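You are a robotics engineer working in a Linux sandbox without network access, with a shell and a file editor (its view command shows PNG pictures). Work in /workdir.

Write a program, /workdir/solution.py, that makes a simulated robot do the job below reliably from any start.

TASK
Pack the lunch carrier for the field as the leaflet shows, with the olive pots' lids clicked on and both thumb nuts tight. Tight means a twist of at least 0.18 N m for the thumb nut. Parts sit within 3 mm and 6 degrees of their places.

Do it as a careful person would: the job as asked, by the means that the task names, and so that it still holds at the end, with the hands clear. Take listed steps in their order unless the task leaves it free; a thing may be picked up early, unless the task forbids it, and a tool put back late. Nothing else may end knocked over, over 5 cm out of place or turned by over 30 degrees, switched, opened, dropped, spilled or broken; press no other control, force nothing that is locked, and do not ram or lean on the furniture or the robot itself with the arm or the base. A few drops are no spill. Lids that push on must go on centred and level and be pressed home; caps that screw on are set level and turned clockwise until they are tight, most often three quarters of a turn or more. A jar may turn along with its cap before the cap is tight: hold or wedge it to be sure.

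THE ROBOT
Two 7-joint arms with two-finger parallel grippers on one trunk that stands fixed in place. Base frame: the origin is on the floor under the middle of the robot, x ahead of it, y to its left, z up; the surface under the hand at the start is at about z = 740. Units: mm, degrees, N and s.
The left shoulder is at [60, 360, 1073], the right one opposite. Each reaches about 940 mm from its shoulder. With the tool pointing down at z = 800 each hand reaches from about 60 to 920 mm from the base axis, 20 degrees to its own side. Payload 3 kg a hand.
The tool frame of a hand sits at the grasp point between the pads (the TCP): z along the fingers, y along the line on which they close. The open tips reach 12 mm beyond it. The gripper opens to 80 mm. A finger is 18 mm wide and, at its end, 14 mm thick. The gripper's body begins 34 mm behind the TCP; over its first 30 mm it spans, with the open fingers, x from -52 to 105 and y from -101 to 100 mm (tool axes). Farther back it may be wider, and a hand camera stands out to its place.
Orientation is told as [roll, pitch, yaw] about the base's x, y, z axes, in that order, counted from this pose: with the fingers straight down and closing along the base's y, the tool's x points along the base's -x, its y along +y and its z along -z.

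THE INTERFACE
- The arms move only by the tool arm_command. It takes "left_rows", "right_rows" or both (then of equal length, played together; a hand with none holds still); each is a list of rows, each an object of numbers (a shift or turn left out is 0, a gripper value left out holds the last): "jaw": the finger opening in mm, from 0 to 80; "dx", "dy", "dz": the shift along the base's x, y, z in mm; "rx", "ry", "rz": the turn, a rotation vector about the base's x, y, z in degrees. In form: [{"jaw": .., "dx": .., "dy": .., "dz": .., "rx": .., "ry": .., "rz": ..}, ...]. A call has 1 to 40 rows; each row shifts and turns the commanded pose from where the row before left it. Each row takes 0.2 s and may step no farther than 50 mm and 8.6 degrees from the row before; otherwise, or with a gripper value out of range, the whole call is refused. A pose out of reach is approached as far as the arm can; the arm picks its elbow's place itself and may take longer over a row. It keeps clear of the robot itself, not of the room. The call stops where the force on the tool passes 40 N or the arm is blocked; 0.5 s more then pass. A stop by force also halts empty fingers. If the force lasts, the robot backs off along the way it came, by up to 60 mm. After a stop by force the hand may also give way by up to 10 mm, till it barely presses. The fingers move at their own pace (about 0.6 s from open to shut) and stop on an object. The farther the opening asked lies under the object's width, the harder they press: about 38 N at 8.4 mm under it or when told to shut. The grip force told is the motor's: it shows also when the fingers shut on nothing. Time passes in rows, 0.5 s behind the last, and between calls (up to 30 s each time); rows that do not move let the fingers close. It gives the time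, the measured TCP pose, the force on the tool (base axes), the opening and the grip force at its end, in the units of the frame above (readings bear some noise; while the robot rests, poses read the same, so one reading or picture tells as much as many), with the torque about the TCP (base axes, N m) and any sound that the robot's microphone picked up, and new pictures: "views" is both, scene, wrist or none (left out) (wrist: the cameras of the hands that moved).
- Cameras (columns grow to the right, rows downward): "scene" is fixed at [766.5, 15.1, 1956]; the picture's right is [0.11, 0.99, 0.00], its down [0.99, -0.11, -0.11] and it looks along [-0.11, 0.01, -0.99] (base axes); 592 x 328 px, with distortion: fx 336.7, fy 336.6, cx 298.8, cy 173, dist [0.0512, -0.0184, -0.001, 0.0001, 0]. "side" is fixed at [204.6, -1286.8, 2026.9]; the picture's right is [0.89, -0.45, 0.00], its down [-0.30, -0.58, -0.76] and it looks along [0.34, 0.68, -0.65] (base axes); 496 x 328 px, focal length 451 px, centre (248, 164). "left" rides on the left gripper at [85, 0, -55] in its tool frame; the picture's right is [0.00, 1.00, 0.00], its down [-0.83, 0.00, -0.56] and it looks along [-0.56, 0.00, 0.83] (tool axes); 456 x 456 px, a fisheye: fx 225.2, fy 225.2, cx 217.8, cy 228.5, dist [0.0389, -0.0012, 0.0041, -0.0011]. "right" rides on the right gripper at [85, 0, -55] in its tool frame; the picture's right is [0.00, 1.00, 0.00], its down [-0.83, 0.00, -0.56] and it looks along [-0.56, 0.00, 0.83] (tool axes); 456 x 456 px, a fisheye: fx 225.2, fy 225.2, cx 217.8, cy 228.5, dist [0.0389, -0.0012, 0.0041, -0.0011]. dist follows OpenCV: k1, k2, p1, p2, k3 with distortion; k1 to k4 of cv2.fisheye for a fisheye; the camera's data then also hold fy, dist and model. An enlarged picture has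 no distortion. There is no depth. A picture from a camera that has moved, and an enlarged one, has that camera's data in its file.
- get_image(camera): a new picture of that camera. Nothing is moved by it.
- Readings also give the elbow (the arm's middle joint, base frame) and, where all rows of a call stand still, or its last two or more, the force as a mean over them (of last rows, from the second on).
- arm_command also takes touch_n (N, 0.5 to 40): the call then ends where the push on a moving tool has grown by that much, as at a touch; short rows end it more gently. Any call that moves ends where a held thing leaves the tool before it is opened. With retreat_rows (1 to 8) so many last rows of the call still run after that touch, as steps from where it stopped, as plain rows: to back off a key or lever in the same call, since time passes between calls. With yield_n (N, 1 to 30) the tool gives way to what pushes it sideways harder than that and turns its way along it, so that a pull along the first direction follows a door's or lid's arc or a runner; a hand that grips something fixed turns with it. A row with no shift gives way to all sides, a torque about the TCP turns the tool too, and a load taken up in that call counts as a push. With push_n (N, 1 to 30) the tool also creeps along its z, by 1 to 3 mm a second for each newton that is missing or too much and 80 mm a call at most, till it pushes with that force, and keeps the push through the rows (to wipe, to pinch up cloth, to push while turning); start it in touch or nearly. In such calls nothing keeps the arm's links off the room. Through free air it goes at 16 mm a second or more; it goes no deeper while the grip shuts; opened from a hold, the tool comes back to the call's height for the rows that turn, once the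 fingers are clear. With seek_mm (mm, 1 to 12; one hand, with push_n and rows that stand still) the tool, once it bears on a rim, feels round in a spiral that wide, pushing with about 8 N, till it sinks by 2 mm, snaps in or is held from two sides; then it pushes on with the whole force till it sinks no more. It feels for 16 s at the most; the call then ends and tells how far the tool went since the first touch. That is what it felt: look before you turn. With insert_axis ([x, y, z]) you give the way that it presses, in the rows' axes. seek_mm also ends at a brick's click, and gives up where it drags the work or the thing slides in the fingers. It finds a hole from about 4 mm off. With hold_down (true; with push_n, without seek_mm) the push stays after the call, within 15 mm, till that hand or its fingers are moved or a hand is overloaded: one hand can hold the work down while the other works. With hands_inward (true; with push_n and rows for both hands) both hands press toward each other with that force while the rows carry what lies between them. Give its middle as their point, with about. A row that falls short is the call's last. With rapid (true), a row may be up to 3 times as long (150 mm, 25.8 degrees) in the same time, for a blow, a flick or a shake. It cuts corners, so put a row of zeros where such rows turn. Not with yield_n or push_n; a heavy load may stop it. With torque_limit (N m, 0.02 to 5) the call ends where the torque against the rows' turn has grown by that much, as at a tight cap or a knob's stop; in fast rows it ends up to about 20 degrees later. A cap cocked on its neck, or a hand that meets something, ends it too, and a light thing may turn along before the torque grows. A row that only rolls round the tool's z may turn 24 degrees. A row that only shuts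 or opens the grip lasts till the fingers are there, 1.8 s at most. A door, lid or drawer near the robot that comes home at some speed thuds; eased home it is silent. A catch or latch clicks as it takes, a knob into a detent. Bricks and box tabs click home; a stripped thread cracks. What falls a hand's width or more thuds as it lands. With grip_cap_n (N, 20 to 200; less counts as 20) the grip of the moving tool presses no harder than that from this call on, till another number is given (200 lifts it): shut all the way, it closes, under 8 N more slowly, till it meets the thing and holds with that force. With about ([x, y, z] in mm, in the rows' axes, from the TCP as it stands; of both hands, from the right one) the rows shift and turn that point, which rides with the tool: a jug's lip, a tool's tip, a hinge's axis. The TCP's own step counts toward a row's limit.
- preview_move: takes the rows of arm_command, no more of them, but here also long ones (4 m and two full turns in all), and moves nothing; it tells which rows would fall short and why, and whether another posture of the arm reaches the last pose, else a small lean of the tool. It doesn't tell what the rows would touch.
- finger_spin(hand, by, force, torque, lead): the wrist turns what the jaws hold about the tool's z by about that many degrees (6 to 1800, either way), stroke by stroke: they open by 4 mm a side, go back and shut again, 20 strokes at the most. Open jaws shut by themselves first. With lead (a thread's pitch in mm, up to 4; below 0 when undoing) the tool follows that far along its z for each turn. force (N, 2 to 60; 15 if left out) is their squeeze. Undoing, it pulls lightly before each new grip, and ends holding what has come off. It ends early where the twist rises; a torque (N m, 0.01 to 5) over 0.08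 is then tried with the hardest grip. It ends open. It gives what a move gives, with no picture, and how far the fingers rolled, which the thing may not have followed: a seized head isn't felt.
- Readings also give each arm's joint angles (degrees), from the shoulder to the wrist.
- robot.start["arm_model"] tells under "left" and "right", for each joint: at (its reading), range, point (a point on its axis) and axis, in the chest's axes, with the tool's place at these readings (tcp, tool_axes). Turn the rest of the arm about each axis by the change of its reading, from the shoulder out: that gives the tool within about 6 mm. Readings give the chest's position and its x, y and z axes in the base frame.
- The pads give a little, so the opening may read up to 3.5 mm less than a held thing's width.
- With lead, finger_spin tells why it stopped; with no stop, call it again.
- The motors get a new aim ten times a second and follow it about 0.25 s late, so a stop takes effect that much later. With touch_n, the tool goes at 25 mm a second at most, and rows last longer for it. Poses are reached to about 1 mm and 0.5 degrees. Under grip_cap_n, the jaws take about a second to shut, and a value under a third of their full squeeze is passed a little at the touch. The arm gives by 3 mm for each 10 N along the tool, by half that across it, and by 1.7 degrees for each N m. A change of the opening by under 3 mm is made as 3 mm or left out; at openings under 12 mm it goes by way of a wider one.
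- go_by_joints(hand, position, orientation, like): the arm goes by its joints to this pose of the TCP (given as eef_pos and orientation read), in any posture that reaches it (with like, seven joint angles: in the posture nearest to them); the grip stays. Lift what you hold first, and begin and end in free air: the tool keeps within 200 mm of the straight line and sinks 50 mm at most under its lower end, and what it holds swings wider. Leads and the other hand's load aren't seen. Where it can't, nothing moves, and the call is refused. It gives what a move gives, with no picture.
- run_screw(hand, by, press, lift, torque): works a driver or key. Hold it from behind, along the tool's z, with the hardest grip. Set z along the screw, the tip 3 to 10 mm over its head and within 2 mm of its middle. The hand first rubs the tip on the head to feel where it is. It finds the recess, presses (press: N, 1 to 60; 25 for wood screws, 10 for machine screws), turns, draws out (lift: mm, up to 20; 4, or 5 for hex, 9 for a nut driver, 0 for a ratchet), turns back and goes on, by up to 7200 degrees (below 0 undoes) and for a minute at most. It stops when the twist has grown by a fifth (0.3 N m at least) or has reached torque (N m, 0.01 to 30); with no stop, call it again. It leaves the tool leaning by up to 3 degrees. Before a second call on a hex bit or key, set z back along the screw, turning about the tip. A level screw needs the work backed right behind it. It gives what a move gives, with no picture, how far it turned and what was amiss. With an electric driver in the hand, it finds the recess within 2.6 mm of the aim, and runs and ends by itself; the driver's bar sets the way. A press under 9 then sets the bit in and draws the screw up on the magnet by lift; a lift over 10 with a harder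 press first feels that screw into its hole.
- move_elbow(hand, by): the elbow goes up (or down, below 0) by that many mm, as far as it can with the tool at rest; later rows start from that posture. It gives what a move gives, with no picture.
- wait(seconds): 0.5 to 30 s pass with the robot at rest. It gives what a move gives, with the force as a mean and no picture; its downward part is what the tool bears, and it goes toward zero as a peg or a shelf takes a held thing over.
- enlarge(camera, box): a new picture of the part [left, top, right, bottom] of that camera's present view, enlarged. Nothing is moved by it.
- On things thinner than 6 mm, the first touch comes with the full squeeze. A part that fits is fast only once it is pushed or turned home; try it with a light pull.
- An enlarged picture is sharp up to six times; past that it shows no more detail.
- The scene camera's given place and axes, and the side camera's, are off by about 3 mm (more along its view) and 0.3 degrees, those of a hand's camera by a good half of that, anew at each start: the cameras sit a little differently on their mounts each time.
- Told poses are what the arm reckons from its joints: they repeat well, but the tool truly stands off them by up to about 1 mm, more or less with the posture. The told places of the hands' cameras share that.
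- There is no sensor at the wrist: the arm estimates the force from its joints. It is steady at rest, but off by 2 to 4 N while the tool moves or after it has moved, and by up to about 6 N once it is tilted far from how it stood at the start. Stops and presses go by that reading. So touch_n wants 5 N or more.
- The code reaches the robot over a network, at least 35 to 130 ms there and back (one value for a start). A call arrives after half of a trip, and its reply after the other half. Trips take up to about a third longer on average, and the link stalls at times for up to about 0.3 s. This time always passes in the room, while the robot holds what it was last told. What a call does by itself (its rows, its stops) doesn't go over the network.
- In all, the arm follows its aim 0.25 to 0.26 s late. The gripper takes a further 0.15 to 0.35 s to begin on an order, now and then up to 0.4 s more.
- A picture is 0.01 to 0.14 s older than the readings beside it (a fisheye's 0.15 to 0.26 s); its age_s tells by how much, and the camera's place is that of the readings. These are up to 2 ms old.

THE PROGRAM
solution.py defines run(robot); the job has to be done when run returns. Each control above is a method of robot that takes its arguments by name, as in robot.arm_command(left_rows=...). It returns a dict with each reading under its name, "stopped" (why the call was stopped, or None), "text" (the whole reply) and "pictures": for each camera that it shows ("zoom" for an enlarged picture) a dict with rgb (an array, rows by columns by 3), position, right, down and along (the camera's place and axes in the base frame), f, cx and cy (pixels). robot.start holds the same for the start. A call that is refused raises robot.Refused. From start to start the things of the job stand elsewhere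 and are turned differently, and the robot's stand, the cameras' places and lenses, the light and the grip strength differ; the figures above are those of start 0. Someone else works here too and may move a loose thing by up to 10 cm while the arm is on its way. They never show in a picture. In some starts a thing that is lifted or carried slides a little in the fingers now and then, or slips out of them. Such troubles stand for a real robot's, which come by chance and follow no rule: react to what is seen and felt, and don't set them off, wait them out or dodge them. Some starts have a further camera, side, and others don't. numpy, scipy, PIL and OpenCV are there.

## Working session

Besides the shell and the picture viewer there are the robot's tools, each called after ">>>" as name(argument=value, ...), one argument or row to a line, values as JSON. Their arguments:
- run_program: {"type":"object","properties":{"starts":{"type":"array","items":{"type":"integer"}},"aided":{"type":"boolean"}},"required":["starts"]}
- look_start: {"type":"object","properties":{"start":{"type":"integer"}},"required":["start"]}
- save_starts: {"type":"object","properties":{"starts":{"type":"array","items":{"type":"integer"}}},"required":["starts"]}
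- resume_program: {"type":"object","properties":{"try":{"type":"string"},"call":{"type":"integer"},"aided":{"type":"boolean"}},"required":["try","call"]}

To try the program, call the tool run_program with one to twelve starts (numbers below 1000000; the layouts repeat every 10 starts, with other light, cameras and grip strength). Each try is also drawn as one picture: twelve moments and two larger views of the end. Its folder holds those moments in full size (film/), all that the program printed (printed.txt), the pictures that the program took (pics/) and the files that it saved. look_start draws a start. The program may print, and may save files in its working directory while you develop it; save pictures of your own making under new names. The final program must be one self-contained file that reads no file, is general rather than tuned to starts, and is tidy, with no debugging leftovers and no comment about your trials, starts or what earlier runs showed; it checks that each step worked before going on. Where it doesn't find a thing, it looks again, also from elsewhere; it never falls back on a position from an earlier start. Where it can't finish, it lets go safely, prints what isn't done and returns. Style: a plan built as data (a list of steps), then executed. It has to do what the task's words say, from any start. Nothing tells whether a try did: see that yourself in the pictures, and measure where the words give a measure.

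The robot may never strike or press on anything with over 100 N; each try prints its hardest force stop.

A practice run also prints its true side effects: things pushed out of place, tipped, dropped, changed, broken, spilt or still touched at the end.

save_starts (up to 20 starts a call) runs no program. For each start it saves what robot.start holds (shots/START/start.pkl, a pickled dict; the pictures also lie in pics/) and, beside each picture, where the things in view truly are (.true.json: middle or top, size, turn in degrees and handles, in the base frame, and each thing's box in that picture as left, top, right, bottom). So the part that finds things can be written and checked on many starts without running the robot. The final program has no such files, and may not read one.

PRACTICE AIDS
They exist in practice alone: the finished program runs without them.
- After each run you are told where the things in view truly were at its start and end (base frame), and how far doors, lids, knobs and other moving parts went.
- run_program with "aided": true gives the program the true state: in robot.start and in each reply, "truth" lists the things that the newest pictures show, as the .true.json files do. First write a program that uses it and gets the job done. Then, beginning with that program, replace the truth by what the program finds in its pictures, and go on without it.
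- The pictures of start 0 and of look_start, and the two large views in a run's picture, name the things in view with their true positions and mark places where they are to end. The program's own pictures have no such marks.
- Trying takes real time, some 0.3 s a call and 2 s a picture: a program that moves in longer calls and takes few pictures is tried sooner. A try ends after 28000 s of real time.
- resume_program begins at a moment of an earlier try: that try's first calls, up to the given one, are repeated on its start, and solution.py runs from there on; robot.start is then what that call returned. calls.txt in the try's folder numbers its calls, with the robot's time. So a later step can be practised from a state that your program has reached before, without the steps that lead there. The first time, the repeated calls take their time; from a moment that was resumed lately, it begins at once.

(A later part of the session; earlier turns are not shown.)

```bash
cd /workdir && sed -n '520,623p' src/e_packer.py; cat src/d_arm.py
```

```text
        """The step's part as it stands in or beside its seat."""
        if self.stands_inside(step):
            self.locate(arm, step.on)
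        found = self.measure_packed(arm, Thing(step.kind, self.seat(step)))
        if found is None or apart(origin(found), origin(self.seat(step))) > step.within:
            self.locate_carrier(arm)
            found = self.measure_packed(arm, Thing(step.kind, self.seat(step)))
        if found is None:
            raise Trouble(f"the {step.kind.name} isn't in its seat")
        return Thing(step.kind, found)

    def slide(self, arm, step):
        """Slides the carrier over the table by the wall of its top tin."""
        self.locate(arm, step.name)
        goal = step.at - self.home
        way = self.home + goal * min(1, step.within / norm(goal)) - self.packed["frame"].place
        if norm(way) < 4:
            return
        for thing in list(self.loose):
            path = np.concatenate([thing.footprint() - share * way for share in (0.5, 0.75, 1)])
            if self.packed["frame"].room(path).min() < 4:
                taker = self.use(min(self.arms.values(), key=lambda a: apart(a.shoulder, thing.place)))
                thing = self.find_again(taker, thing)
                if thing:
                    self.move_aside(taker, thing, thing.place, [taker])
        self.drag(self.use(arm), self.packed[step.name], way)
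        self.move_carrier(pose(way))
        self.locate_carrier(arm)

    def press(self, arm, step):
        """Presses a pot's lid with the shut fingertips, harder and harder, until it snaps on."""
        lid = self.packed[step.name]
        if "snap" not in arm.sounds:
            grip, turned = self.choose_grip(arm, POT_LID, FINGERTIP_GRIPS, [(lid.pose, 0)], lid)
            arm.travel(turned @ grip)
            arm.jaw(0, grip_cap_n=20)
            arm.descend(raised(turned @ grip, 8))
            free = arm.force[2]
            arm.lower(8, 4)
            for _ in range(12):
                if "snap" in arm.sounds or arm.force[2] - free > 30:
                    break
                arm.shift(-2.5 * UP, step=1)
            arm.shift(35 * UP)
            arm.rise()
        if "snap" not in arm.sounds:
            raise Trouble("the lid hasn't snapped on")

    def centre(self, arm, step):
        """Looks whether a closed pot still stands in its seat, and nudges it back if not."""
        lid = self.packed[step.name] = self.look_at_seat(arm, step)
        way = origin(self.seat(step)) - lid.place
        if norm(way) > step.within:
            self.drag(arm, lid, way)
            raise Trouble("the pot had been pushed off its seat")

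    def tighten(self, arm, step):
        """Spins a nut down its stud until it is tight, in strokes that keep the fingers off the handle's bow."""
        nut = self.packed[step.name]
        self.locate(arm, step.name)
        bar = bearing(self.packed["frame"].pose[:3, 0])
        across = min((bar, bar + 180), key=lambda yaw: abs(arm.twist(hand_pose(nut.place, yaw))))

        def hand(turn):
            return hand_pose(nut.place + 16.5 * UP, across + turn)

        def stroke():
            arm.go(hand(48))
            return arm.spin(96, TORQUE)

        def look():
            arm.go(hand(0), rest=3)
            found = arm.measure(NUT, nut.pose, 6, (0, 1, 2))
            if found is None:
                raise Trouble("the nut isn't between the fingers")
            nut.pose = found

        arm.travel(hand(0))
        arm.jaw(NUT.jaws[0], grip_cap_n=200)
        arm.descend(hand(0))
        look()
        for _ in range(14):
            height = nut.place[2]
            resists = any(stroke() for _ in range(3))
            look()
            if nut.place[2] < TABLE + NUT_SEAT - 3.5 and (resists or nut.place[2] > height - 0.25):
                arm.go(hand(28))    # the pads slip on the nut's corners: the tries go round till they bear on flats
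                if any(arm.try_torque() > TIGHT for _ in range(7)):
                    return arm.rise()
        raise Trouble("the nut doesn't get tight")


def run(robot):
    packer = Packer(robot)
    left = list(PLAN)
    try:
        while left:
            packer.do(left[0])
            left.pop(0)
    except Trouble as trouble:
        print(trouble)
        print("Not done:", "; ".join(f"{step.action} {step.name}" for step in left))
    for arm in packer.arms.values():
        arm.park()

# -------------------------------------------------------------------------------------------- arms

FINGERTIP = 12.0    # beyond the TCP


def box_distance(*excess):
    excess = np.stack(np.broadcast_arrays(*excess))
    return norm(np.maximum(excess, 0), axis=0) + np.minimum(excess.max(0), 0)


class Arm:
    """One arm with its gripper and camera."""

    def __init__(self, robot, side):
        self.robot, self.side, self.sign = robot, side, 1 if side == "left" else -1
        self.shoulder = np.array([60, 360 * self.sign, 1073.0])
        self.held = None            # the kind of part in the fingers
        self.grip = None            # the tool's pose in that part's frame, while it is carried
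        self.mount = pose()         # how the camera sits off its told pose
        self.sounds = ""
        self.floor = TABLE + STUD_HEIGHT + 16   # fingertips and whatever they hold travel above this
        self.read(robot.start)
        self.lens = robot.start["pictures"][side]
        self.lens_on_tool = inv(self.pose) @ camera_pose(self.lens)

    def read(self, reply):
        self.pose = hand_pose(reply[f"{self.side}_eef_pos"], *reply[f"{self.side}_orientation"][::-1])
        self.gap = reply[f"{self.side}_finger_gap"]
        self.force = np.array(reply[f"{self.side}_wrist_force"])
        self.torque = reply[f"{self.side}_ft_torque"][2]
        self.sounds += " ".join(line for line in reply["text"].splitlines() if line.startswith("heard"))
        return reply

    @property
    def place(self):
        return origin(self.pose)

    def twist(self, tool):
        """How far the wrist's last joint is from the middle of its range."""
        return wrap(bearing(tool[..., :3, 1]) - 90 - bearing(origin(tool) - self.shoulder) + 45 * self.sign)

    def slack(self, tool):
        """How much reach the arm has to spare."""
        axis = tool[..., :3, 2]
        to_wrist = origin(tool) - 207 * axis - self.shoulder
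        along = (to_wrist * axis).sum(-1)
        return 719.4 - np.hypot(along, np.sqrt((to_wrist ** 2).sum(-1) - along ** 2) - 88)

    def reaches(self, tool, spare=6):
        return (self.slack(tool) > spare) & (abs(self.twist(tool)) < 150)

    def clearance(self, tool, gap, points):
        """The least distance of these points from fingers, gripper body, camera and wrist."""
        x, y, z = carried(inv(tool), points).T
        flare = ramp(-z, 5, 22)
        return np.min([
            box_distance(abs(x) - 9 - 1.5 * flare, np.maximum(gap / 2 - abs(y), abs(y) - gap / 2 - 14 - 11.5 * flare), z - FINGERTIP),
            box_distance(abs(x) - 20 - 12 * ramp(-z, 34, 74), abs(y) - 101, z + 34),
            box_distance(abs(x + 40) - 12, abs(y) - 18, z + 43),
            box_distance(abs(x - 60) - 45, abs(y) - 13, z + 48),
            box_distance(np.hypot(x, y) - 46, z + 106),
            box_distance(abs(x) - 35, abs(y - 45 * self.sign) - 47, z + 108)], initial=99)

    def command(self, rows, **options):
        """Plays rows, as many as there are; tells whether a touch ended them."""
        for first in range(0, len(rows), 40):
            reply = self.read(self.robot.arm_command(**{f"{self.side}_rows": rows[first:first + 40]}, **options))
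            if self.held and (not self.holds(self.held) or "left the tool" in (reply["stopped"] or "")):
                lost, self.held, self.grip = self.held, None, None
                raise Trouble(f"the {lost.name} has left the fingers")
            if reply["stopped"] and "touch_n" not in options:
                raise Trouble(reply["stopped"])
            if reply["stopped"]:
                return True
        return False

    def holds(self, kind):
        return abs(self.gap - kind.jaws[2]) < 3.2

    def jaw(self, opening, **options):
        self.command([{"jaw": float(opening)}], **options)

    def shift(self, by, step=10.0, **options):
        count = int(np.ceil(norm(by) / step))
        return self.command([dict(zip(("dx", "dy", "dz"), map(float, np.divide(by, count))))] * count, **options)

    def spin(self, by, torque):
        """Grips, turns clockwise in one stroke and opens; tells whether the twist rose to this torque."""
        stopped = self.read(self.robot.finger_spin(hand=self.side, by=by, force=15, torque=torque, lead=THREAD))["stopped"]
        if stopped and "twist" not in stopped:
            raise Trouble(stopped)
        return bool(stopped)

    def try_torque(self):
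        """Grips hard and turns a little clockwise; gives the torque held, by which the reading drops as the jaws open."""
        opening = self.gap
        self.jaw(0, grip_cap_n=200)
        self.command([{"rz": -1.0}] * 8)
        loaded = self.torque
        self.jaw(opening)
        return loaded - self.torque

    def angles(self, tool):
        """Yaw, pitch and roll, the yaw taken within the wrist's range."""
        angles = Rotation.from_matrix((tool @ pose(turn=(0, 180, 0)))[:3, :3]).as_euler("ZYX", degrees=True)
        middle = bearing(origin(tool) - self.shoulder) - 45 * self.sign
        return np.r_[wrap(angles[0] - middle) + middle, angles[1:]]

    def go(self, goal, step=40.0, rest=2, **options):
        """Moves to a pose, as straight as the arm's reach allows, and rests there for some rows."""
        start, end = np.r_[self.place, self.angles(self.pose)], np.r_[origin(goal), self.angles(goal)]
        count = int(norm((end - start) / np.repeat([step, 7.5], 3))) + 1
        path = [self.pose] + [self.drawn_in(hand_pose(p[:3], *p[3:])) for p in np.linspace(start, end, count + 1)[1:]]
        rows = [dict(zip(("dx", "dy", "dz", "rx", "ry", "rz"), map(float, np.r_[origin(b) - origin(a), rotation_vector(b @ inv(a))])))
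                for a, b in zip(path, path[1:])]
        touched = self.command(rows + [{"dx": 0.0}] * rest, **options)
        if not touched and max(self.off(path[-1])) > 6:
            raise Trouble(f"the {self.side} arm doesn't reach {origin(goal).round()}")
        return touched

    def off(self, goal):
        """By how many mm and degrees the tool is off a pose."""
        return norm(origin(goal) - self.place), norm(rotation_vector(inv(self.pose) @ goal))

    def settle(self, goal):
        """Takes out what is left of the error after a move."""
        for _ in range(3):
            if max(np.divide(self.off(goal), (0.5, 0.35))) > 1:
                self.go(goal, step=5)

    def overhead(self, tool, grip=None):
        """The pose (or poses) at travel height over this one."""
        grip = self.grip if grip is None else grip
        top = tool.copy()
        top[..., 2, 3] = np.maximum(top[..., 2, 3], self.floor + (FINGERTIP if grip is None else max(FINGERTIP, grip[2, 3])))
        return top

    def drawn_in(self, tool):
        return pose(unit(bearing(self.shoulder - origin(tool))) * max(0, 3 - self.slack(tool))) @ tool

    def rise(self):
        top = self.overhead(self.pose)
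        if origin(top)[2] - self.place[2] > 70:
            self.shift(50 * UP)
        if origin(top)[2] - self.place[2] > 3:
            self.go(top, step=30, rest=1)

    def travel(self, goal):
        """Goes up, and across to above the goal."""
        self.rise()
        self.go(self.overhead(goal))

    def descend(self, goal):
        """Comes down through what should be free air."""
        for _ in range(2):
            if not self.go(goal, step=5, touch_n=7):
                return
            self.shift(4 * UP)
        raise Trouble("something is in the way")

    def lower(self, height, beyond):
        """Feels its way down over this height and a little beyond, slowly at first and at last."""
        levels = np.minimum.accumulate([height, max(height - 24, 8), 8, -beyond])
        for drop, step in zip(-np.diff(levels), (1.5, 5, 1)):
            if drop > 0.2 and self.shift(-drop * UP, step, touch_n=5):
                return

    def park(self):
        rest = hand_pose((670, 480 * self.sign, 1060), 0)
        if norm(origin(rest) - self.place) > 20:
            self.travel(rest)

    def view(self, point, distance, yaw=None, pitches=(0, 15, 30)):
        """Brings the camera straight over a point, turned as near to the yaw as the arm allows."""
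        yaw = self.angles(self.pose)[0] if yaw is None else yaw
        yaws = np.arange(0, 360, 5.0)
        for pitch in pitches:
            tools = hand_pose((0, 0, 0), yaws, pitch)
            tools[:, :3, 3] = point + distance * UP - origin(tools @ self.lens_on_tool)
            tools = self.overhead(tools)
            possible = self.reaches(tools, 10)
            if possible.any():
                self.rise()
                return self.go(tools[possible][abs(wrap(yaws[possible] - yaw)).argmin()], rest=3)
        raise Trouble(f"the {self.side} camera can't get over {np.round(point)}")

    def photo(self, point=None, radius=0.0):
        """A picture from where the arm rests: the whole view, or enlarged round a point."""
        if point is not None:
            expected = Picture(self.lens, self.pose @ self.lens_on_tool)
            half = max(38, radius * self.lens["f"] / norm(point - expected.eye))
            if half < 130:
                size = np.array(expected.tone.shape[1::-1])
                middle = np.clip(expected.project(point), half, size - half)
                box = [int(edge) for edge in np.r_[middle - half, middle + half]]
                data = self.robot.enlarge(camera=self.side, box=box)["pictures"]["zoom"]
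                return Picture(data, camera_pose(data) @ self.mount)
        data = self.robot.get_image(camera=self.side)["pictures"][self.side]
        return Picture(data, camera_pose(data) @ self.mount)

    def photo_pair(self, point, radius, distance):
        """Two pictures of a point from above, one from either side, which together tell heights."""
        pictures = []
        for side in (1, -1):
            self.view(point + [0, 0.25 * distance * side * self.sign, 0], distance)
            pictures.append(self.photo(point, radius))
        return pictures

    def measure(self, kind, guess, reach, free=None, axes=None, edges=None, rigour=1.0):
        """A part's pose by its outline (or the first few edges of it) in a close picture; None if it isn't there."""
        outline = kind.outline[:edges]
        points = carried(guess, np.concatenate([points for _, _, points in outline]))
        middle = (points.min(0) + points.max(0)) / 2
        picture = self.photo(middle, norm(points - middle, axis=1).max() + reach + 3)
        found, score = fit([picture], outline, guess, reach, free or kind.freedom, axes)
        return found if score > rigour * kind.least_fit else None
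```

```bash
cd /workdir && cat src/c_seeing.py; cat dev/debug.py; cat dev/build.sh; cat dev/resume.py
```

```text
# ------------------------------------------------------------------------------------------ seeing

SHADES = {
    "light": lambda light, rg, gb: light,
    "dark": lambda light, rg, gb: -light,
    "red": lambda light, rg, gb: rg,
    "yellow": lambda light, rg, gb: gb,
    "green": lambda light, rg, gb: np.minimum(-rg, gb),
    "warm": lambda light, rg, gb: rg + gb,
    "cool": lambda light, rg, gb: -rg - gb,
    "beige": lambda light, rg, gb: 3 * (rg + gb),
    "grey": lambda light, rg, gb: -3 * (rg + gb),
    "crust": lambda light, rg, gb: light + gb,
    "hole": lambda light, rg, gb: -light - gb,
}


def camera_pose(data):
    frame = pose(data["position"])
    frame[:3, :3] = Rotation.from_matrix(np.transpose([data[k] for k in ("right", "down", "along")])).as_matrix()
    return frame


class Picture:
    """A hand camera's picture with the pose that it was taken from."""

    def __init__(self, data, camera):
        self.data, self.camera, self.eye = data, camera, origin(camera)
        self.fisheye = data.get("model") == "fisheye"
        red, green, blue = np.log(cv2.GaussianBlur(data["rgb"].astype(np.float32), (0, 0), 0.6) + 6).transpose(2, 0, 1)
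        self.tone = np.dstack([(red + green + blue) / 3, red - green, green - blue])

    def project(self, points):
        data = self.data
        local = carried(inv(self.camera), points)
        if self.fisheye:
            radius = norm(local[..., :2], axis=-1) + 1e-9
            angle = np.arctan2(radius, local[..., 2])
            scale = angle * np.polyval([*data["dist"][::-1], 1], angle ** 2) / radius
        else:
            scale = 1 / np.maximum(local[..., 2], 1)
        return local[..., :2] * scale[..., None] * [data["f"], data.get("fy", data["f"])] + [data["cx"], data["cy"]]

    def shows(self, points):
        pixels, size = self.project(points), np.array(self.tone.shape[1::-1])
        inside = ((pixels > 4) & (pixels < size - 5)).all(-1)
        return inside & (norm(pixels - size / 2, axis=-1) < 0.52 * size[0]) if self.fisheye else inside

    def tones(self, points):
        """Log brightness, red over green and green over blue, where a 2D array of points is seen."""
        pixels = self.project(points).astype(np.float32)
        return cv2.remap(self.tone, pixels, None, cv2.INTER_LINEAR).transpose(2, 0, 1)

    def contrast(self, shade, points, outward):
        """From -1 to 1: how much stronger the shade is inside these edge points than outside.

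        Without a shade: how much more the picture changes across the edge than along it.
        """
        inner, outer = self.tones(points - outward), self.tones(points + outward)
        if shade is None:
            along = np.cross(points - self.eye, outward) / norm(points - self.eye, axis=-1, keepdims=True)
            across, along = norm(inner - outer, axis=0), norm(self.tones(points - along) - self.tones(points + along), axis=0)
            return (across - along) / (across + along + 0.05)
        step = SHADES[shade](*inner) - SHADES[shade](*outer)
        return step / (abs(step) + 0.1)


def ramp(x, low, high):
    return np.clip((x - low) / (high - low), 0, 1)


def colours(picture, points, wood):
    """How well each colour, as it differs from the table's wood, matches what is seen at these points."""
    light, rg, gb = picture.tones(points) - wood[:, None, None]
    cool = ramp(-rg - gb, 0.1, 0.25) * ramp(-gb, 0.02, 0.1)
    rough = cv2.blur(abs(light - cv2.blur(light, (3, 3))), (3, 3))
    return {"red": ramp(rg, 0.3, 0.55), "blue": ramp(-rg, 0.2, 0.35) * ramp(-gb, 0.3, 0.45),
            "green": ramp(-rg, 0.22, 0.32) * ramp(gb, -0.2, -0.1), "yellow": ramp(gb - rg, 0.08, 0.22),
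            "cool": cool, "pale": cool * ramp(light, -0.6, -0.3), "dark": ramp(-light, 0.15, 0.45),
            "crust": ramp(rough, 0.008, 0.02) * ramp(cv2.blur(rg + gb, (3, 3)), -0.05, 0.08)}


def level_grid(middle, half, cell=2.0):
    steps = np.arange(-half, half + 1, cell)
    return lattice(steps, steps, [0]).reshape(len(steps), -1, 3) + middle


def wood_tone(picture):
    """The commonest tone of the table, in the part of the picture that the gripper doesn't fill."""
    points = level_grid((760, picture.eye[1], TABLE), 200, 8)
    clear = picture.shows(points) & (picture.project(points)[..., 1] < 0.65 * len(picture.tone))
    return np.median(picture.tones(points)[:, clear], axis=1)


def ear_yaw(picture, wood, middle):
    """The direction in which metal stands out on both sides of a rim round this middle."""
    yaws = np.arange(0, 180, 2.0)
    ears = colours(picture, middle + unit(yaws)[:, None] * np.r_[-88:-73, 74:89][:, None], wood)["pale"]
    return yaws[gaussian_filter1d(ears.mean(1), 2.5, mode="wrap").argmax()]


def spot(picture, wood, kind, middle, reach):
    """(score, thing) for all that looks like this kind and stands within reach of the middle, on its level."""
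    height, least, marks = kind.marks
    cells = level_grid(middle + height * UP, reach + 100)
    seen = colours(picture, cells, wood)
    offsets = level_grid(0, 100)
    yaws = [0.0] if kind.radius > 60 or not kind.eared else np.arange(0, 360 / kind.fold, 5)

    def mean(colour, mask):
        return cv2.filter2D(seen[colour], -1, mask.astype(np.float32) / mask.sum())

    scores = np.array([sum(weight * mean(colour, region(offsets @ unit(yaw), offsets @ unit(yaw + 90)))
                           for colour, region, weight in marks) for yaw in yaws])
    score = scores.max(0)
    found = []
    for i, j in np.argwhere((score == cv2.dilate(score, np.ones((13, 13)))) & (score > least) & (apart(cells, middle) < reach)):
        yaw = ear_yaw(picture, wood, cells[i, j]) if kind.eared and len(yaws) == 1 else yaws[scores[:, i, j].argmax()]
        found.append((score[i, j], Thing(kind, upright(cells[i, j] - height * UP, yaw))))
    return found


def silhouette(points, eye, count):
    """Evenly spaced points on the outline of a convex shape as the eye sees it, with their outward normals."""
    middle = points.mean(0)
    rays = points - eye
    flat = rays @ np.linalg.svd([middle - eye])[2][1:].T / (rays @ (middle - eye))[:, None] * norm(middle - eye) ** 2
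    corners = points[cv2.convexHull(flat.astype(np.float32), returnPoints=False)[:, 0]]
    sides = np.roll(corners, -1, 0) - corners
    ends = np.cumsum(norm(sides, axis=1))
    spaced = (np.arange(count) + 0.5) / count * ends[-1]
    i = np.searchsorted(ends, spaced)
    along = sides[i] / norm(sides[i], axis=1, keepdims=True)
    edge = corners[i] + sides[i] - along * (ends[i] - spaced)[:, None]
    normal = np.cross(along, edge - eye)
    return edge, normal / norm(normal, axis=1, keepdims=True) * np.sign(((edge - middle) * normal).sum(1, keepdims=True))


def fit(pictures, outline, guess, reach, free=(0, 1), axes=None):
    """The pose near the guess at which an outline matches the pictures best, and how well (0 to 1).

    free lists what may change, of the shifts (0 to 2) and turns (3 to 5) in the given axes (the part's own
    if left out). A search over a grid comes first, then least squares on the nearest edges.
    """
    axes = guess if axes is None else axes
    size = max(norm(carried(inv(axes) @ guess, points), axis=1).max() for _, _, points in outline)
    twists = np.diag([1, 1, 1] + [1 / size] * 3)[list(free)]
    middle = carried(guess, outline[0][2].mean(0))
    pixel = 1 / norm(np.diff(pictures[0].project([middle, middle + pictures[0].camera[:3, 0]]), axis=0))
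    steps = np.linspace(-1, 1, int(2500 ** (1 / len(free))) | 1)
    for span in (reach, reach / 4, 0, 0, 0):
        edges = []
        for picture, (shade, count, points) in itertools.product(pictures, outline):
            edge, normal = silhouette(carried(guess, points), picture.eye, count // 2 if span else count)
            local = carried(inv(axes), edge)
            motion = (twists[:, None, :3] + np.cross(twists[:, None, 3:], local)) @ axes[:3, :3].T
            edges.append((picture, shade, edge, normal, motion))
        if span:
            trials = span * lattice(*[steps] * len(free))
            width = max(0.7 * span * (steps[1] - steps[0]), 1.5 * pixel)
            score = sum((picture.contrast(shade, edge + np.tensordot(trials, motion, 1), width * normal)
                         * picture.shows(edge)).sum(1) for picture, shade, edge, normal, motion in edges)
            change = trials[np.argmax(score - 0.1 * norm(trials, axis=1) / span)]
        else:
            offsets = np.linspace(-1, 1, 61) * max(min(1.2, 0.1 * np.ptp(outline[0][2][:, 0])), 3 * pixel)
            strength = np.hstack([picture.contrast(shade, edge + offsets[:, None, None] * normal, 1.5 * pixel * normal)
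                                  for picture, shade, edge, normal, _ in edges])
            strength = gaussian_filter1d(strength, 0.7 * pixel / (offsets[1] - offsets[0]), axis=0)
            shown = np.concatenate([picture.shows(edge) for picture, _, edge, _, _ in edges])
            miss = offsets[strength.argmax(0)]
            weight = shown * strength.max(0).clip(0) * (1 - (miss / offsets[-1]) ** 2)
            lever = np.hstack([(motion * normal).sum(-1) for *_, normal, motion in edges]) * weight
            change = np.linalg.solve(lever @ lever.T + 0.3 * np.eye(len(free)), lever @ (weight * miss))
        twist = change @ twists
        guess = axes @ pose(twist[:3], np.degrees(twist[3:])) @ inv(axes) @ guess
    return guess, weight.sum() / max(shown.sum(), len(shown) / 3)


def solve_mount(sightings, point):
    """How a camera sits off its told pose, from (picture, point as seen in it) pairs of one fixed point.

    Also gives the largest miss that is left.
    """
    def misses(values):
        mount, result = pose(values[:3], values[3:6]), []
        for picture, seen in sightings:
            ray = carried(inv(picture.camera), seen)
            local = carried(inv(camera_pose(picture.data) @ mount), point + values[6:])
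            result.append(local[:2] - ray[:2] / ray[2] * local[2])
        return np.ravel(result)

    spread = np.array([1.5, 1.5, 1.5, 0.25, 0.25, 0.25, 20, 20, 1])
    values = least_squares(lambda v: np.r_[misses(v) / 0.2, v / spread], np.zeros(9)).x
    return pose(values[:3], values[3:6]), abs(misses(values)).max()



# ======================= debug layer
import pickle, time, traceback
np.set_printoptions(precision=2, suppress=True, linewidth=200)
LOG = []; TEXTS = []; STATE = dict(step="", calls=0, reply=None)
class Spy:
    def __init__(s, robot): s._r = robot; s.start = robot.start; s.Refused = robot.Refused
    def __getattr__(s, name):
        def call(**k):
            r = getattr(s._r, name)(**k); STATE["calls"] += 1; STATE["reply"] = r
            if name in ("enlarge", "get_image"): STATE["npic"] = STATE.get("npic", 0) + 1
            else:
                STATE["moves"] = STATE.get("moves", 0) + 1
                TEXTS.append(f"#{STATE['calls']} {name} " + str({a: (b if not a.endswith('rows') else (len(b), {q: round(sum(x.get(q, 0) for x in b), 1) for q in ('dx', 'dy', 'dz', 'rx', 'ry', 'rz')}, b[-1].get('jaw'))) for a, b in k.items()}) + "\n" + "\n".join("    " + l for l in r["text"].splitlines() if not l.startswith("truth")))
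            if name == "finger_spin": print(f"  #{STATE['calls']} spin {k['by']} {k['torque']} rolled", r.get("fingers rolled"), r.get("strokes"), r[k["hand"] + "_eef_pos"], r[k["hand"] + "_orientation"], r[k["hand"] + "_finger_gap"], r["clock"], r["stopped"])
            elif r.get("stopped"): print("    stop:", r["stopped"][:28], r["stopped"][28:][:60] if "changed by as much" not in r["stopped"] else "touch", [r[a + "_eef_pos"] for a in ("left", "right") if a + "_rows" in k or k.get("hand") == a], [r[a + "_wrist_force"] for a in ("left", "right") if a + "_rows" in k])
            for l in r["text"].splitlines():
                if l.startswith("heard") or "out of reach" in l: print("    " + l)
            return r
        return call
def truth_near(name_pose):
    t = (STATE["reply"] or {}).get("truth")
    if not t: return ""
    t = t["things"] if isinstance(t, dict) else t
    if not t: return ""
    o = min(t, key=lambda o: norm(np.r_[o["centre"][:2], o["foot_top_z"][0]] - origin(name_pose)))
    d = origin(name_pose) - np.r_[o["centre"][:2], o["foot_top_z"][0]]
    extra = "".join(f" || frame {f['centre'][:2]} {f['yaw']}" for f in t if f["name"] == "carrier frame" and STATE["step"].startswith("tighten"))
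    return (f" | err {d.round(1)} yaw {o['yaw']} tilt {o['tilt']}" if norm(d) < 25 else "") + extra
_fit = fit
def fit(pictures, outline, guess, reach, free=(0, 1), axes=None):
    found, score = _fit(pictures, outline, guess, reach, free, axes); picture = pictures[-1]
    if len(pictures) > 1 and reach == 14:
        if STATE.get("best", (0, 0))[0] == STATE["calls"] and score <= STATE["best"][1]: return found, score
        STATE["best"] = (STATE["calls"], score)
    name = [k.name for k in KINDS + (STUD, FALLEN_HANDLE) if k.outline[0] is outline[0]][0]
    d = inv(guess if axes is None else axes) @ found @ inv(guess) @ (guess if axes is None else axes)
    print(f"  #{STATE['calls']} p{STATE['npic']} {'pair' if len(pictures) > 1 else 'hand' if axes is not None else 'fit'} {name} {score:.2f} at {origin(found).round(1)} yaw {bearing(found[:3,0]):.1f} d {np.r_[origin(d), rotation_vector(d)][list(free)]}" + (truth_near(found) if name != "stud" else ""))
    LOG.append(dict(n=STATE["calls"], npic=STATE["npic"], step=STATE["step"], name=name, edges=len(outline), camera=picture.camera, data={k: v for k, v in picture.data.items() if k != "rgb"}, first=dict(camera=pictures[0].camera, npic=STATE["npic"] - 1, data={k: v for k, v in pictures[0].data.items() if k != "rgb"}) if len(pictures) > 1 else None, guess=guess, found=found, score=score, reach=reach, free=free, axes=axes, truth=(STATE["reply"] or {}).get("truth")))
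    return found, score
_solve = solve_mount
def solve_mount(sightings, point):
    m, miss = _solve(sightings, point); print("  mount", origin(m), rotation_vector(m), "miss %.2f" % miss, len(sightings)); return m, miss
SNAPS = []; RESUME = None; STOP_AT = None
def freeze(x):
    if isinstance(x, Kind): return ("Kind", x.name)
    if isinstance(x, Step): return ("Step", x.action, x.name)
    if isinstance(x, Thing): return ("Thing", freeze(vars(x)))
    if isinstance(x, np.ndarray): return ("array", x.tolist())
    if isinstance(x, dict): return {k: freeze(v) for k, v in x.items()}
    if isinstance(x, list): return [freeze(v) for v in x]
    return x.item() if isinstance(x, np.generic) else x
def thaw(x):
    if isinstance(x, tuple) and x:
        if x[0] == "Kind": return [k for k in KINDS + (STUD, FALLEN_HANDLE) if k.name == x[1]][0]
        if x[0] == "Step": return [s for s in PLAN if (s.action, s.name) == x[1:]][0]
        if x[0] == "Thing": return Thing(**thaw(x[1]))
        if x[0] == "array": return np.array(x[1])
    if isinstance(x, dict): return {k: thaw(v) for k, v in x.items()}
    if isinstance(x, list): return [thaw(v) for v in x]
    return x
_init = Packer.__init__
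def init(self, robot):
    if RESUME:
        STATE["calls"] = RESUME["call"]
        pics = {s: robot.get_image(camera=s) for s in ("left", "right")}
        robot.start = dict(robot.wait(seconds=0.5), pictures={s: p["pictures"][s] for s, p in pics.items()})
    _init(self, robot)
    if RESUME:
        vars(self).update(thaw(RESUME["state"]))
        for s, a in self.arms.items(): vars(a).update(thaw(RESUME["arms"][s])); a.read(robot.start)
        index = [i for i, s in enumerate(PLAN) if f"{s.action} {s.name}" == RESUME["step"]][0]
        self.first = PLAN[index]
Packer.__init__ = init
_do = Packer.do
def do(self, step):
    if getattr(self, "first", None):
        if step is not self.first: return
        self.first = None
    if STOP_AT == f"{step.action} {step.name}": raise SystemError("stopped as asked")
    STATE["step"] = f"{step.action} {step.name}"; print(f"== {STATE['step']} (call {STATE['calls']})")
    SNAPS.append(dict(call=STATE["calls"], step=STATE["step"], index=[i for i, s in enumerate(PLAN) if s is step][0], state=freeze({k: v for k, v in vars(self).items() if k not in ("robot", "arms")}),
                      arms={a.side: freeze({k: v for k, v in vars(a).items() if k not in ("robot", "lens")}) for a in self.arms.values()}))
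    return _do(self, step)
Packer.do = do
_choose = Packer.choose_grip
def choose_grip(self, arm, kind, grips, stations, skip=None):
    c = _choose(self, arm, kind, grips, stations, skip); pts = self.obstacles(skip)
    print("  grip", kind.name, [(arm.angles(p @ c[0]).round().tolist(), round(float(arm.clearance(p @ c[0], g, pts)), 1)) for p, (_, g) in zip(c[1:], stations)]); return c
Packer.choose_grip = choose_grip
_refresh = Packer.refresh
def refresh(self, arm):
    old = list(self.loose); _refresh(self, arm)
    new = [t for t in self.loose if not any(o.kind is t.kind and apart(o.place, t.place) < 15 for o in old)]
    gone = [t for t in old if not any(o.kind is t.kind and apart(o.place, t.place) < 15 for o in self.loose)]
    if new or gone: print(f"  #{STATE['calls']} new", [(t.kind.name, *t.place[:2].round().astype(int).tolist()) for t in new], "gone", [(t.kind.name, *t.place[:2].round().astype(int).tolist()) for t in gone])
Packer.refresh = refresh
_lower = Arm.lower
def lower(self, height, beyond):
    z = self.place[2]; p = self.place.copy(); _lower(self, height, beyond); print(f"  lowered: left {height - (z - self.place[2]):.1f} side {(self.place - p)[:2]} F {self.force} gap {self.gap}")
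Arm.lower = lower
_try = Arm.try_torque
def try_torque(self):
    t = _try(self); print(f"  TORQUE {t:.2f}"); return t
Arm.try_torque = try_torque
_run = run
def run(robot):
    t0 = time.time()
    import contextlib, io
    out = io.StringIO()
    with contextlib.redirect_stdout(out):
        try: _run(Spy(robot))
        except Exception: print(traceback.format_exc())
    open("dbg.txt", "w").write(out.getvalue())
    print("\n".join(l[:110] for l in out.getvalue().splitlines() if l and not l.startswith(("  ", "==")))[-200:])
    open("texts.txt", "w").write("\n".join(TEXTS))
    pickle.dump(LOG, open("log.pkl", "wb")); pickle.dump(SNAPS, open("snaps.pkl", "wb"))
    print("calls", STATE["calls"], "real", int(time.time() - t0), "clock", STATE["reply"].get("clock"))
#!/bin/sh
cd /workdir
cat src/a_geometry.py src/b_parts.py src/c_seeing.py src/d_arm.py src/e_packer.py > dev/prog.py
cat dev/prog.py "$@" > solution.py
python3 -m py_compile solution.py && wc -l solution.py
"""python3 dev/resume.py RUN 'step' ['stop at step'] -> builds solution.py that resumes there"""
import sys, pickle, os
run, step = sys.argv[1:3]
snap = [s for s in pickle.load(open(f'/workdir/runs/{run}/snaps.pkl', 'rb')) if s['step'] == step][0]
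open('/workdir/tmp/resume_state.py', 'w').write(f"\nRESUME = {snap!r}\nSTOP_AT = {(sys.argv[3:] or [None])[0]!r}\n")
os.system('/workdir/dev/build.sh dev/debug.py tmp/resume_state.py ' + ' '.join(sys.argv[4:]))
print('try runs/' + run, 'call', snap['call'])
```

```bash
cd /workdir && ls runs/032_start51; awk '/== put left pot \(/,/== put right pot.s lid/' runs/032_start51/dbg.txt | cut -c1-170 | head -150
```

```text
calls.txt
dbg.txt
film
film.png
log.pkl
pics
printed.txt
snaps.pkl
solution.py
texts.txt
== put left pot (call 269)
  #271 p72 fit blue tin 0.65 at [759.3   5.8 795. ] yaw -88.5 d [-0.01  0.07]
  #273 p73 fit olive pot 0.62 at [ 702.6 -179.6  740. ] yaw 0.0 d [0.02 0.91]
  #273 p73 fit pot lid 0.72 at [ 701.2 -257.3  740. ] yaw 0.0 d [ 0.69 -0.83]
  #273 p73 fit pot lid 0.70 at [ 609.6 -268.4  740. ] yaw 0.0 d [-0.9   0.08]
  #273 p73 fit olive pot 0.55 at [ 635.8 -176.1  740. ] yaw 0.0 d [ 1.29 -1.6 ]
  #273 p73 fit bread 0.55 at [646.5 -70.1 740. ] yaw 0.0 d [-3.98  4.36]
  #273 p73 fit handle 0.21 at [ 740.5 -126.8  740. ] yaw 65.5 d [ 2.33 -1.13  0.47]
  #273 p73 fit handle 0.35 at [814.6  -9.3 740. ] yaw 49.7 d [ 9.65  2.77 -0.35]
  #274 p74 fit olive pot 0.85 at [ 702.1 -179.9  740. ] yaw 0.0 d [-0.47 -0.35]
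  grip olive pot [([82.0, -15.0, -0.0], 3.2), ([40.0, -15.0, 0.0], 10.0)]
  #278 p75 fit olive pot 0.71 at [ 701.9 -183.8  740. ] yaw 40.0 d [-2.67 -2.84]
    stop: stopped in row 12 (right han touch [[757.6, 31.4, 843.9]] [[0.9, 2.9, 1.8]]
  lowered: left 10.0 side [ 0.3 -0.2] F [0.9 2.9 1.8] gap 46.8
  #288 p76 hand olive pot 0.73 at [758.9  40.8 818.3] yaw 81.5 d [-2.61  2.8  -1.54]
    stop: stopped in row 6 (right hand touch [[758.0, 31.0, 839.8]] [[1.0, 1.3, 2.6]]
  lowered: left 6.2 side [ 0.4 -0.4] F [1.  1.3 2.6] gap 46.8
  #292 p77 hand olive pot 0.71 at [758.5  42.2 813.2] yaw 81.5 d [-3.46  3.51 -1.7 ]
  lowered: left -0.9 side [ 0.2 -0.4] F [-0.7  2.   4.4] gap 46.8
  #303 p78 fit blue tin 0.59 at [758.2   6.6 795. ] yaw -88.5 d [-0.89 -1.03]
  #305 p79 fit olive pot 0.88 at [757.9  37.6 802. ] yaw -88.5 d [0.54 0.53]
== put right pot (call 305)
  #307 p80 fit blue tin 0.61 at [758.4   6.2 795. ] yaw -88.5 d [0.44 0.14]
  #309 p81 fit olive pot 0.61 at [ 634.4 -176.3  740. ] yaw 0.0 d [-0.46  0.02]
  #309 p81 fit pot lid 0.71 at [ 609.2 -269.5  740. ] yaw 0.0 d [ 0.39 -1.1 ]
  #309 p81 fit bread 0.58 at [646.  -70.9 740. ] yaw 0.0 d [-0.79  3.46]
  #310 p82 fit olive pot 0.87 at [ 633.8 -176.5  740. ] yaw 0.0 d [-0.54 -0.14]
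  grip olive pot [([-78.0, -15.0, 0.0], 3.1), ([-85.0, -15.0, 0.0], 27.8)]
  #314 p83 fit olive pot 0.60 at [ 634.7 -173.6  740. ] yaw -85.0 d [-2.8  1.1]
    stop: stopped in row 8 (right hand touch [[758.6, -20.4, 837.6]] [[0.2, 0.4, 0.3]]
  lowered: left 3.4 side [ 1.  -0.5] F [0.2 0.4 0.3] gap 47.2
  #327 p84 hand olive pot 0.74 at [757.2 -19.2 814.7] yaw -78.8 d [ 4.64 -1.82  1.09]
    stop: stopped in row 12 (right han touch [[758.7, -19.6, 833.1]] [[-0.9, 0.2, 1.3]]
  lowered: left -0.4 side [ 0.  -0.1] F [-0.9  0.2  1.3] gap 47.2
  #338 p85 fit blue tin 0.83 at [762.1   6.6 795. ] yaw -88.5 d [-0.27  3.72]
  #341 p86 fit stud 0.57 at [758.3  85.  740. ] yaw -88.5 d [-1.41 -0.89]
  #343 p87 fit stud 0.56 at [762.6 -73.1 740. ] yaw -88.5 d [-1.24 -0.79]
  #345 p88 fit olive pot 0.90 at [759.5 -24.4 802. ] yaw -88.4 d [-0.65 -3.45]
  #347 p89 fit stud 0.54 at [757.9  85.1 740. ] yaw -88.4 d [-0.21 -0.35]
  #349 p90 fit stud 0.56 at [762.6 -73.2 740. ] yaw -88.4 d [ 0.13 -0.06]
  #351 p91 fit olive pot 0.90 at [759.7 -24.4 802. ] yaw -88.3 d [-0.63 -3.16]
  grip olive pot [([-73.0, -15.0, 0.0], 1.1), ([-78.0, -15.0, 0.0], 0.5)]
    stop: stopped in row 6 (right hand touch [[761.2, -18.9, 839.1]] [[-2.2, 1.2, 0.8]]
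  lowered: left 6.2 side [0.5 0.9] F [-2.2  1.2  0.8] gap 46.8
  #371 p92 hand olive pot 0.72 at [761.1 -19.5 815.1] yaw -73.3 d [ 4.66 -1.83  0.88]
    stop: stopped in row 8 (right hand touch [[761.1, -19.0, 838.7]] [[-2.4, 2.7, 0.5]]
  lowered: left 5.1 side [0.  0.4] F [-2.4  2.7  0.5] gap 46.8
  #375 p93 hand olive pot 0.72 at [761.1 -19.9 814.9] yaw -73.3 d [ 4.44 -1.56  0.88]
    stop: stopped in row 8 (right hand touch [[761.0, -18.9, 838.3]] [[-2.7, 0.4, 0.5]]
  lowered: left 3.9 side [-0.6  0. ] F [-2.7  0.4  0.5] gap 46.8
  #382 p94 hand olive pot 0.73 at [762.  -19.7 815.2] yaw -73.3 d [ 4.63 -2.61  0.01]
  lowered: left -1.0 side [0.3 0. ] F [-2.1  2.1  2.8] gap 46.8
  #393 p95 fit blue tin 0.81 at [763.2   7.  795. ] yaw -88.3 d [-0.32  1.32]
  #395 p96 fit olive pot 0.90 at [764.2 -23.4 802. ] yaw -88.3 d [-1.12  0.09]
== put left pot's lid (call 395)
  #397 p97 fit olive pot 0.90 at [760.7  38.5 802. ] yaw -88.3 d [0.56 3.94]
  #400 p98 fit stud 0.59 at [757.8  85.  740. ] yaw -88.3 d [-0.13 -0.1 ]
  #402 p99 fit stud 0.54 at [762.6 -73.3 740. ] yaw -88.3 d [ 0.28 -0.01]
  #404 p100 fit pot lid 0.74 at [ 704.3 -258.3  740. ] yaw 0.0 d [ 0.13 -0.48]
  #404 p100 fit pot lid 0.69 at [ 612.9 -268.8  740. ] yaw 0.0 d [-1.31 -0.97]
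  #404 new [] gone [('thumb nut', 673, -340)]
  #405 p101 fit pot lid 0.77 at [ 704.1 -259.1  740. ] yaw 0.0 d [-0.21 -0.75]
  grip pot lid [([102.0, -15.0, 0.0], 3.4), ([80.0, -15.0, 0.0], 14.6)]
  #409 p102 fit pot lid 0.62 at [ 703.7 -260.2  740. ] yaw 80.0 d [-1.22  0.23]
    stop: stopped in row 7 (right hand touch [[761.7, 32.2, 843.8]] [[-0.5, 1.6, 1.0]]
  lowered: left 4.9 side [-0.3 -1. ] F [-0.5  1.6  1. ] gap 54.4
  #423 p103 hand pot lid 0.48 at [761.2  37.5 836.5] yaw 101.4 d [ 0.78 -0.   -3.13]
    stop: stopped in row 8 (right hand touch [[761.9, 32.4, 843.6]] [[0.1, 1.6, 1.6]]
  lowered: left 3.6 side [-0.3 -0.1] F [0.1 1.6 1.6] gap 54.4
  #430 p104 hand pot lid 0.47 at [761.5  36.4 837. ] yaw 101.5 d [ 2.23 -0.35 -3.42]
    stop: stopped in row 6 (right hand touch [[763.1, 33.1, 844.8]] [[-2.0, -0.1, 1.9]]
  lowered: left 4.3 side [-0.1  0.3] F [-2.  -0.1  1.9] gap 54.4
  #437 p105 hand pot lid 0.45 at [761.9  37.1 836.7] yaw 102.0 d [ 1.13 -0.73 -2.77]
    stop: stopped in row 3 (right hand touch [[761.7, 33.6, 852.4]] [[-1.1, 0.9, 0.0]]
  lowered: left 11.6 side [0.6 0.1] F [-1.1  0.9  0. ] gap 54.4
  #442 p106 hand pot lid 0.37 at [761.1  35.4 846.1] yaw 101.9 d [ 3.82 -2.58  0.37]
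    stop: stopped in row 11 (right han touch [[762.4, 30.8, 842.5]] [[-1.5, 1.1, 2.1]]
  lowered: left 1.8 side [ 0.2 -0.1] F [-1.5  1.1  2.1] gap 54.4
  #449 p107 hand pot lid 0.48 at [761.4  34.9 834.9] yaw 101.9 d [ 3.65 -0.58 -8.65]
    stop: stopped in row 6 (right hand touch [[759.9, 33.4, 846.6]] [[-0.9, 0.6, 0.8]]
  lowered: left 5.0 side [-0.3  0.6] F [-0.9  0.6  0.8] gap 54.4
  #455 p108 hand pot lid 0.57 at [759.8  37.  837.3] yaw 102.0 d [ 3.24 -1.72 -1.44]
    stop: stopped in row 7 (right hand touch [[760.1, 32.2, 846.5]] [[-0.6, 1.0, 1.5]]
  lowered: left 3.9 side [-0.7 -0.3] F [-0.6  1.   1.5] gap 54.4
  #462 p109 hand pot lid 0.54 at [759.5  35.9 836.6] yaw 101.5 d [ 2.1  -1.31 -2.19]
    stop: stopped in row 7 (right hand touch [[763.1, 30.8, 845.0]] [[-2.4, -0.1, 0.6]]
  lowered: left 2.8 side [ 0.2 -0.2] F [-2.4 -0.1  0.6] gap 54.0
  #469 p110 hand pot lid 0.61 at [762.6  35.1 837.7] yaw 101.9 d [  7.58   0.63 -17.91]
    stop: stopped in row 11 (right han touch [[740.4, 24.5, 847.2]] [[-1.3, 1.3, 0.5]]
  lowered: left -0.6 side [0.8 0.3] F [-1.3  1.3  0.5] gap 54.0
  #479 p111 fit pot lid 0.21 at [751.9  46.  824. ] yaw -88.3 d [-7.75 -8.58]
  #481 p112 fit stud 0.24 at [753.2  75.9 740. ] yaw -88.3 d [ 8.77 -4.91]
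  #482 p113 fit thumb nut 0.29 at [754.6  77.5 926.5] yaw -88.3 d [ 7.2  -3.43]
  #484 p114 fit stud 0.18 at [760.3 -70.4 740. ] yaw -88.3 d [-2.72 -2.2 ]
  #485 p115 fit thumb nut 0.20 at [757.2 -65.4 926.5] yaw -88.3 d [-7.9  -5.11]
  #487 p116 fit blue tin 0.60 at [749.8  18.7 795. ] yaw -88.3 d [-12.21 -13.04]
  #489 p117 fit blue tin 0.65 at [749.6  18.6 795. ] yaw -88.3 d [ 0.14 -0.16]
  #491 p118 fit stud 0.53 at [753.7  97.4 740. ] yaw -92.0 d [-0.86  4.28]
  #493 p119 fit stud 0.53 at [748.7 -61.1 740. ] yaw -92.0 d [-0.32  4.85]
  #495 p120 fit pot lid 0.21 at [753.4  46.5 824. ] yaw -91.8 d [ 4.21 -0.18]
put left pot's lid: the pot lid isn't in its seat
  #498 p121 fit handle 0.67 at [691.2 142.7 740. ] yaw 85.0 d [0.34 0.73 0.01]
  #498 p121 fit cream tin 0.63 at [805.  443.6 740. ] yaw 19.7 d [ 3.32  0.14 -0.25]
  #500 p122 fit handle 0.62 at [693.  142.4 740. ] yaw 85.2 d [ 0.38 -0.6   0.25]
  #500 p122 fit bread 0.60 at [643.9 -72.4 740. ] yaw 0.0 d [-4.48 -8.54]
  #500 p122 fit pot lid 0.30 at [761.6 -21.2 740. ] yaw 0.0 d [-4.79  0.67]
  #500 p122 fit pot lid 0.31 at [772.8   1.4 740. ] yaw 0.0 d [ 6.42 -4.74]
  #503 p123 fit carrier lid 0.80 at [ 854.6 -392.1  740. ] yaw 0.0 d [2.65 0.96]
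  #503 p123 fit thumb nut 0.75 at [ 675.7 -343.7  740. ] yaw 0.0 d [-0.23 -0.68]
  #503 p123 fit pot lid 0.73 at [ 614.1 -264.9  740. ] yaw 0.0 d [0.15 0.1 ]
  #503 new [('thumb nut', 676, -344)] gone [('thumb nut', 607, -340)]
  #505 p124 fit thumb nut 0.76 at [ 672.3 -339.2  740. ] yaw 0.0 d [-0.38  0.47]
  #505 p124 fit pot lid 0.70 at [ 611.3 -262.4  740. ] yaw 0.0 d [ 0.53 -0.71]
  #505 p124 fit pot lid 0.31 at [760.6  84.5 740. ] yaw 0.0 d [-14.17  -3.82]
  #505 p124 fit pot lid 0.28 at [777.5  66.4 740. ] yaw 0.0 d [10.77  8.16]
  #505 p124 fit cream tin 0.15 at [ 823.2 -345.   740. ] yaw 2.5 d [-1.54 -1.27  2.55]
  #505 p124 fit bread 0.60 at [647.1 -64.7 740. ] yaw 0.0 d [-5.59  1.06]
  #508 p125 fit handle 0.62 at [692.5 141.8 740. ] yaw 85.6 d [-0.93 -0.44  0.64]
  #508 p125 fit cream tin 0.58 at [804.9 443.2 740. ] yaw 19.7 d [ 5.34  0.7  -0.28]
  #510 p126 fit handle 0.67 at [693.3 141.9 740. ] yaw 85.1 d [ 1.12 -0.86  0.11]
  #510 p126 fit bread 0.63 at [644.  -72.6 740. ] yaw 0.0 d [-0.3  -9.49]
  #510 p126 fit pot lid 0.34 at [793.4 -22.2 740. ] yaw 0.0 d [-2.9  -1.05]
  #510 p126 fit pot lid 0.32 at [800.7   0.6 740. ] yaw 0.0 d [ 8.41 -6.25]
  #513 p127 fit carrier lid 0.81 at [ 854.3 -393.4  740. ] yaw 0.0 d [3.26 0.28]
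  #513 p127 fit thumb nut 0.75 at [ 608.4 -339.3  740. ] yaw 0.0 d [-0.69  0.33]
  #513 p127 fit pot lid 0.74 at [ 613.7 -266.   740. ] yaw 0.0 d [ 0.68 -0.31]
  #513 p127 fit thumb nut 0.75 at [ 675.  -344.7  740. ] yaw 0.0 d [-0.11 -1.05]
  #513 new [('thumb nut', 608, -339)] gone []
  #515 p128 fit thumb nut 0.75 at [ 604.8 -334.9  740. ] yaw 0.0 d [-0.5  -0.04]
  #515 p128 fit pot lid 0.71 at [ 610.  -263.3  740. ] yaw 0.0 d [ 0.75 -0.47]
  #515 p128 fit thumb nut 0.69 at [ 670.9 -340.8  740. ] yaw 0.0 d [-0.35  0.05]
  #515 p128 fit pot lid 0.29 at [809.2  73.1 740. ] yaw 0.0 d [  5.97 -13.98]
  #515 p128 fit pot lid 0.32 at [795.7  59.1 740. ] yaw 0.0 d [4.38 1.95]
  #518 p129 fit handle 0.59 at [691.6 142.2 740. ] yaw 84.7 d [-2.61 -1.66 -0.27]
  #518 p129 fit cream tin 0.53 at [805.8 443.1 740. ] yaw 20.0 d [ 1.54 -0.45 -2.04]
  #520 p130 fit handle 0.62 at [692.4 142.2 740. ] yaw 85.1 d [-0.8   0.82  0.14]
  #520 p130 fit bread 0.66 at [644.3 -73.  740. ] yaw 0.0 d [ 3.   -7.93]
  #523 p131 fit pot lid 0.74 at [ 613.7 -267.3  740. ] yaw 0.0 d [1.16 0.73]
  #523 p131 fit thumb nut 0.72 at [ 608.2 -341.   740. ] yaw 0.0 d [-0.36  1.03]
  #523 p131 fit thumb nut 0.74 at [ 674.6 -346.2  740. ] yaw 0.0 d [-0.   -0.23]
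  #523 p131 fit cream tin 0.19 at [ 802.3 -386.   740. ] yaw -0.0 d [-2.26 -4.05 -0.04]
  #525 p132 fit pot lid 0.71 at [ 608.5 -265.2  740. ] yaw 0.0 d [ 1.46 -0.24]
  #525 p132 fit thumb nut 0.69 at [ 603.2 -337.1  740. ] yaw 0.0 d [ 0.18 -0.12]
  #525 p132 fit thumb nut 0.62 at [ 669.6 -343.3  740. ] yaw 0.0 d [ 2.64 -2.35]
  #528 p133 fit pot lid 0.26 at [693.1  18.3 740. ] yaw 0.0 d [-4.86 -0.57]
  #528 p133 fit pot lid 0.29 at [670.1  15.4 740. ] yaw 0.0 d [0.17 4.52]
  #528 p133 fit pot lid 0.26 at [669.8  -4.1 740. ] yaw 0.0 d [-6.17  2.98]
  #530 p134 fit cream tin 0.60 at [805.8 445.9 740. ] yaw 19.8 d [ 5.15 -1.26 -0.2 ]
  #533 p135 fit pot lid 0.19 at [703.6  65.7 740. ] yaw 0.0 d [ 4.06 12.85]
  #533 p135 fit pot lid 0.26 at [683.2  83.2 740. ] yaw 0.0 d [-14.38   4.36]
```

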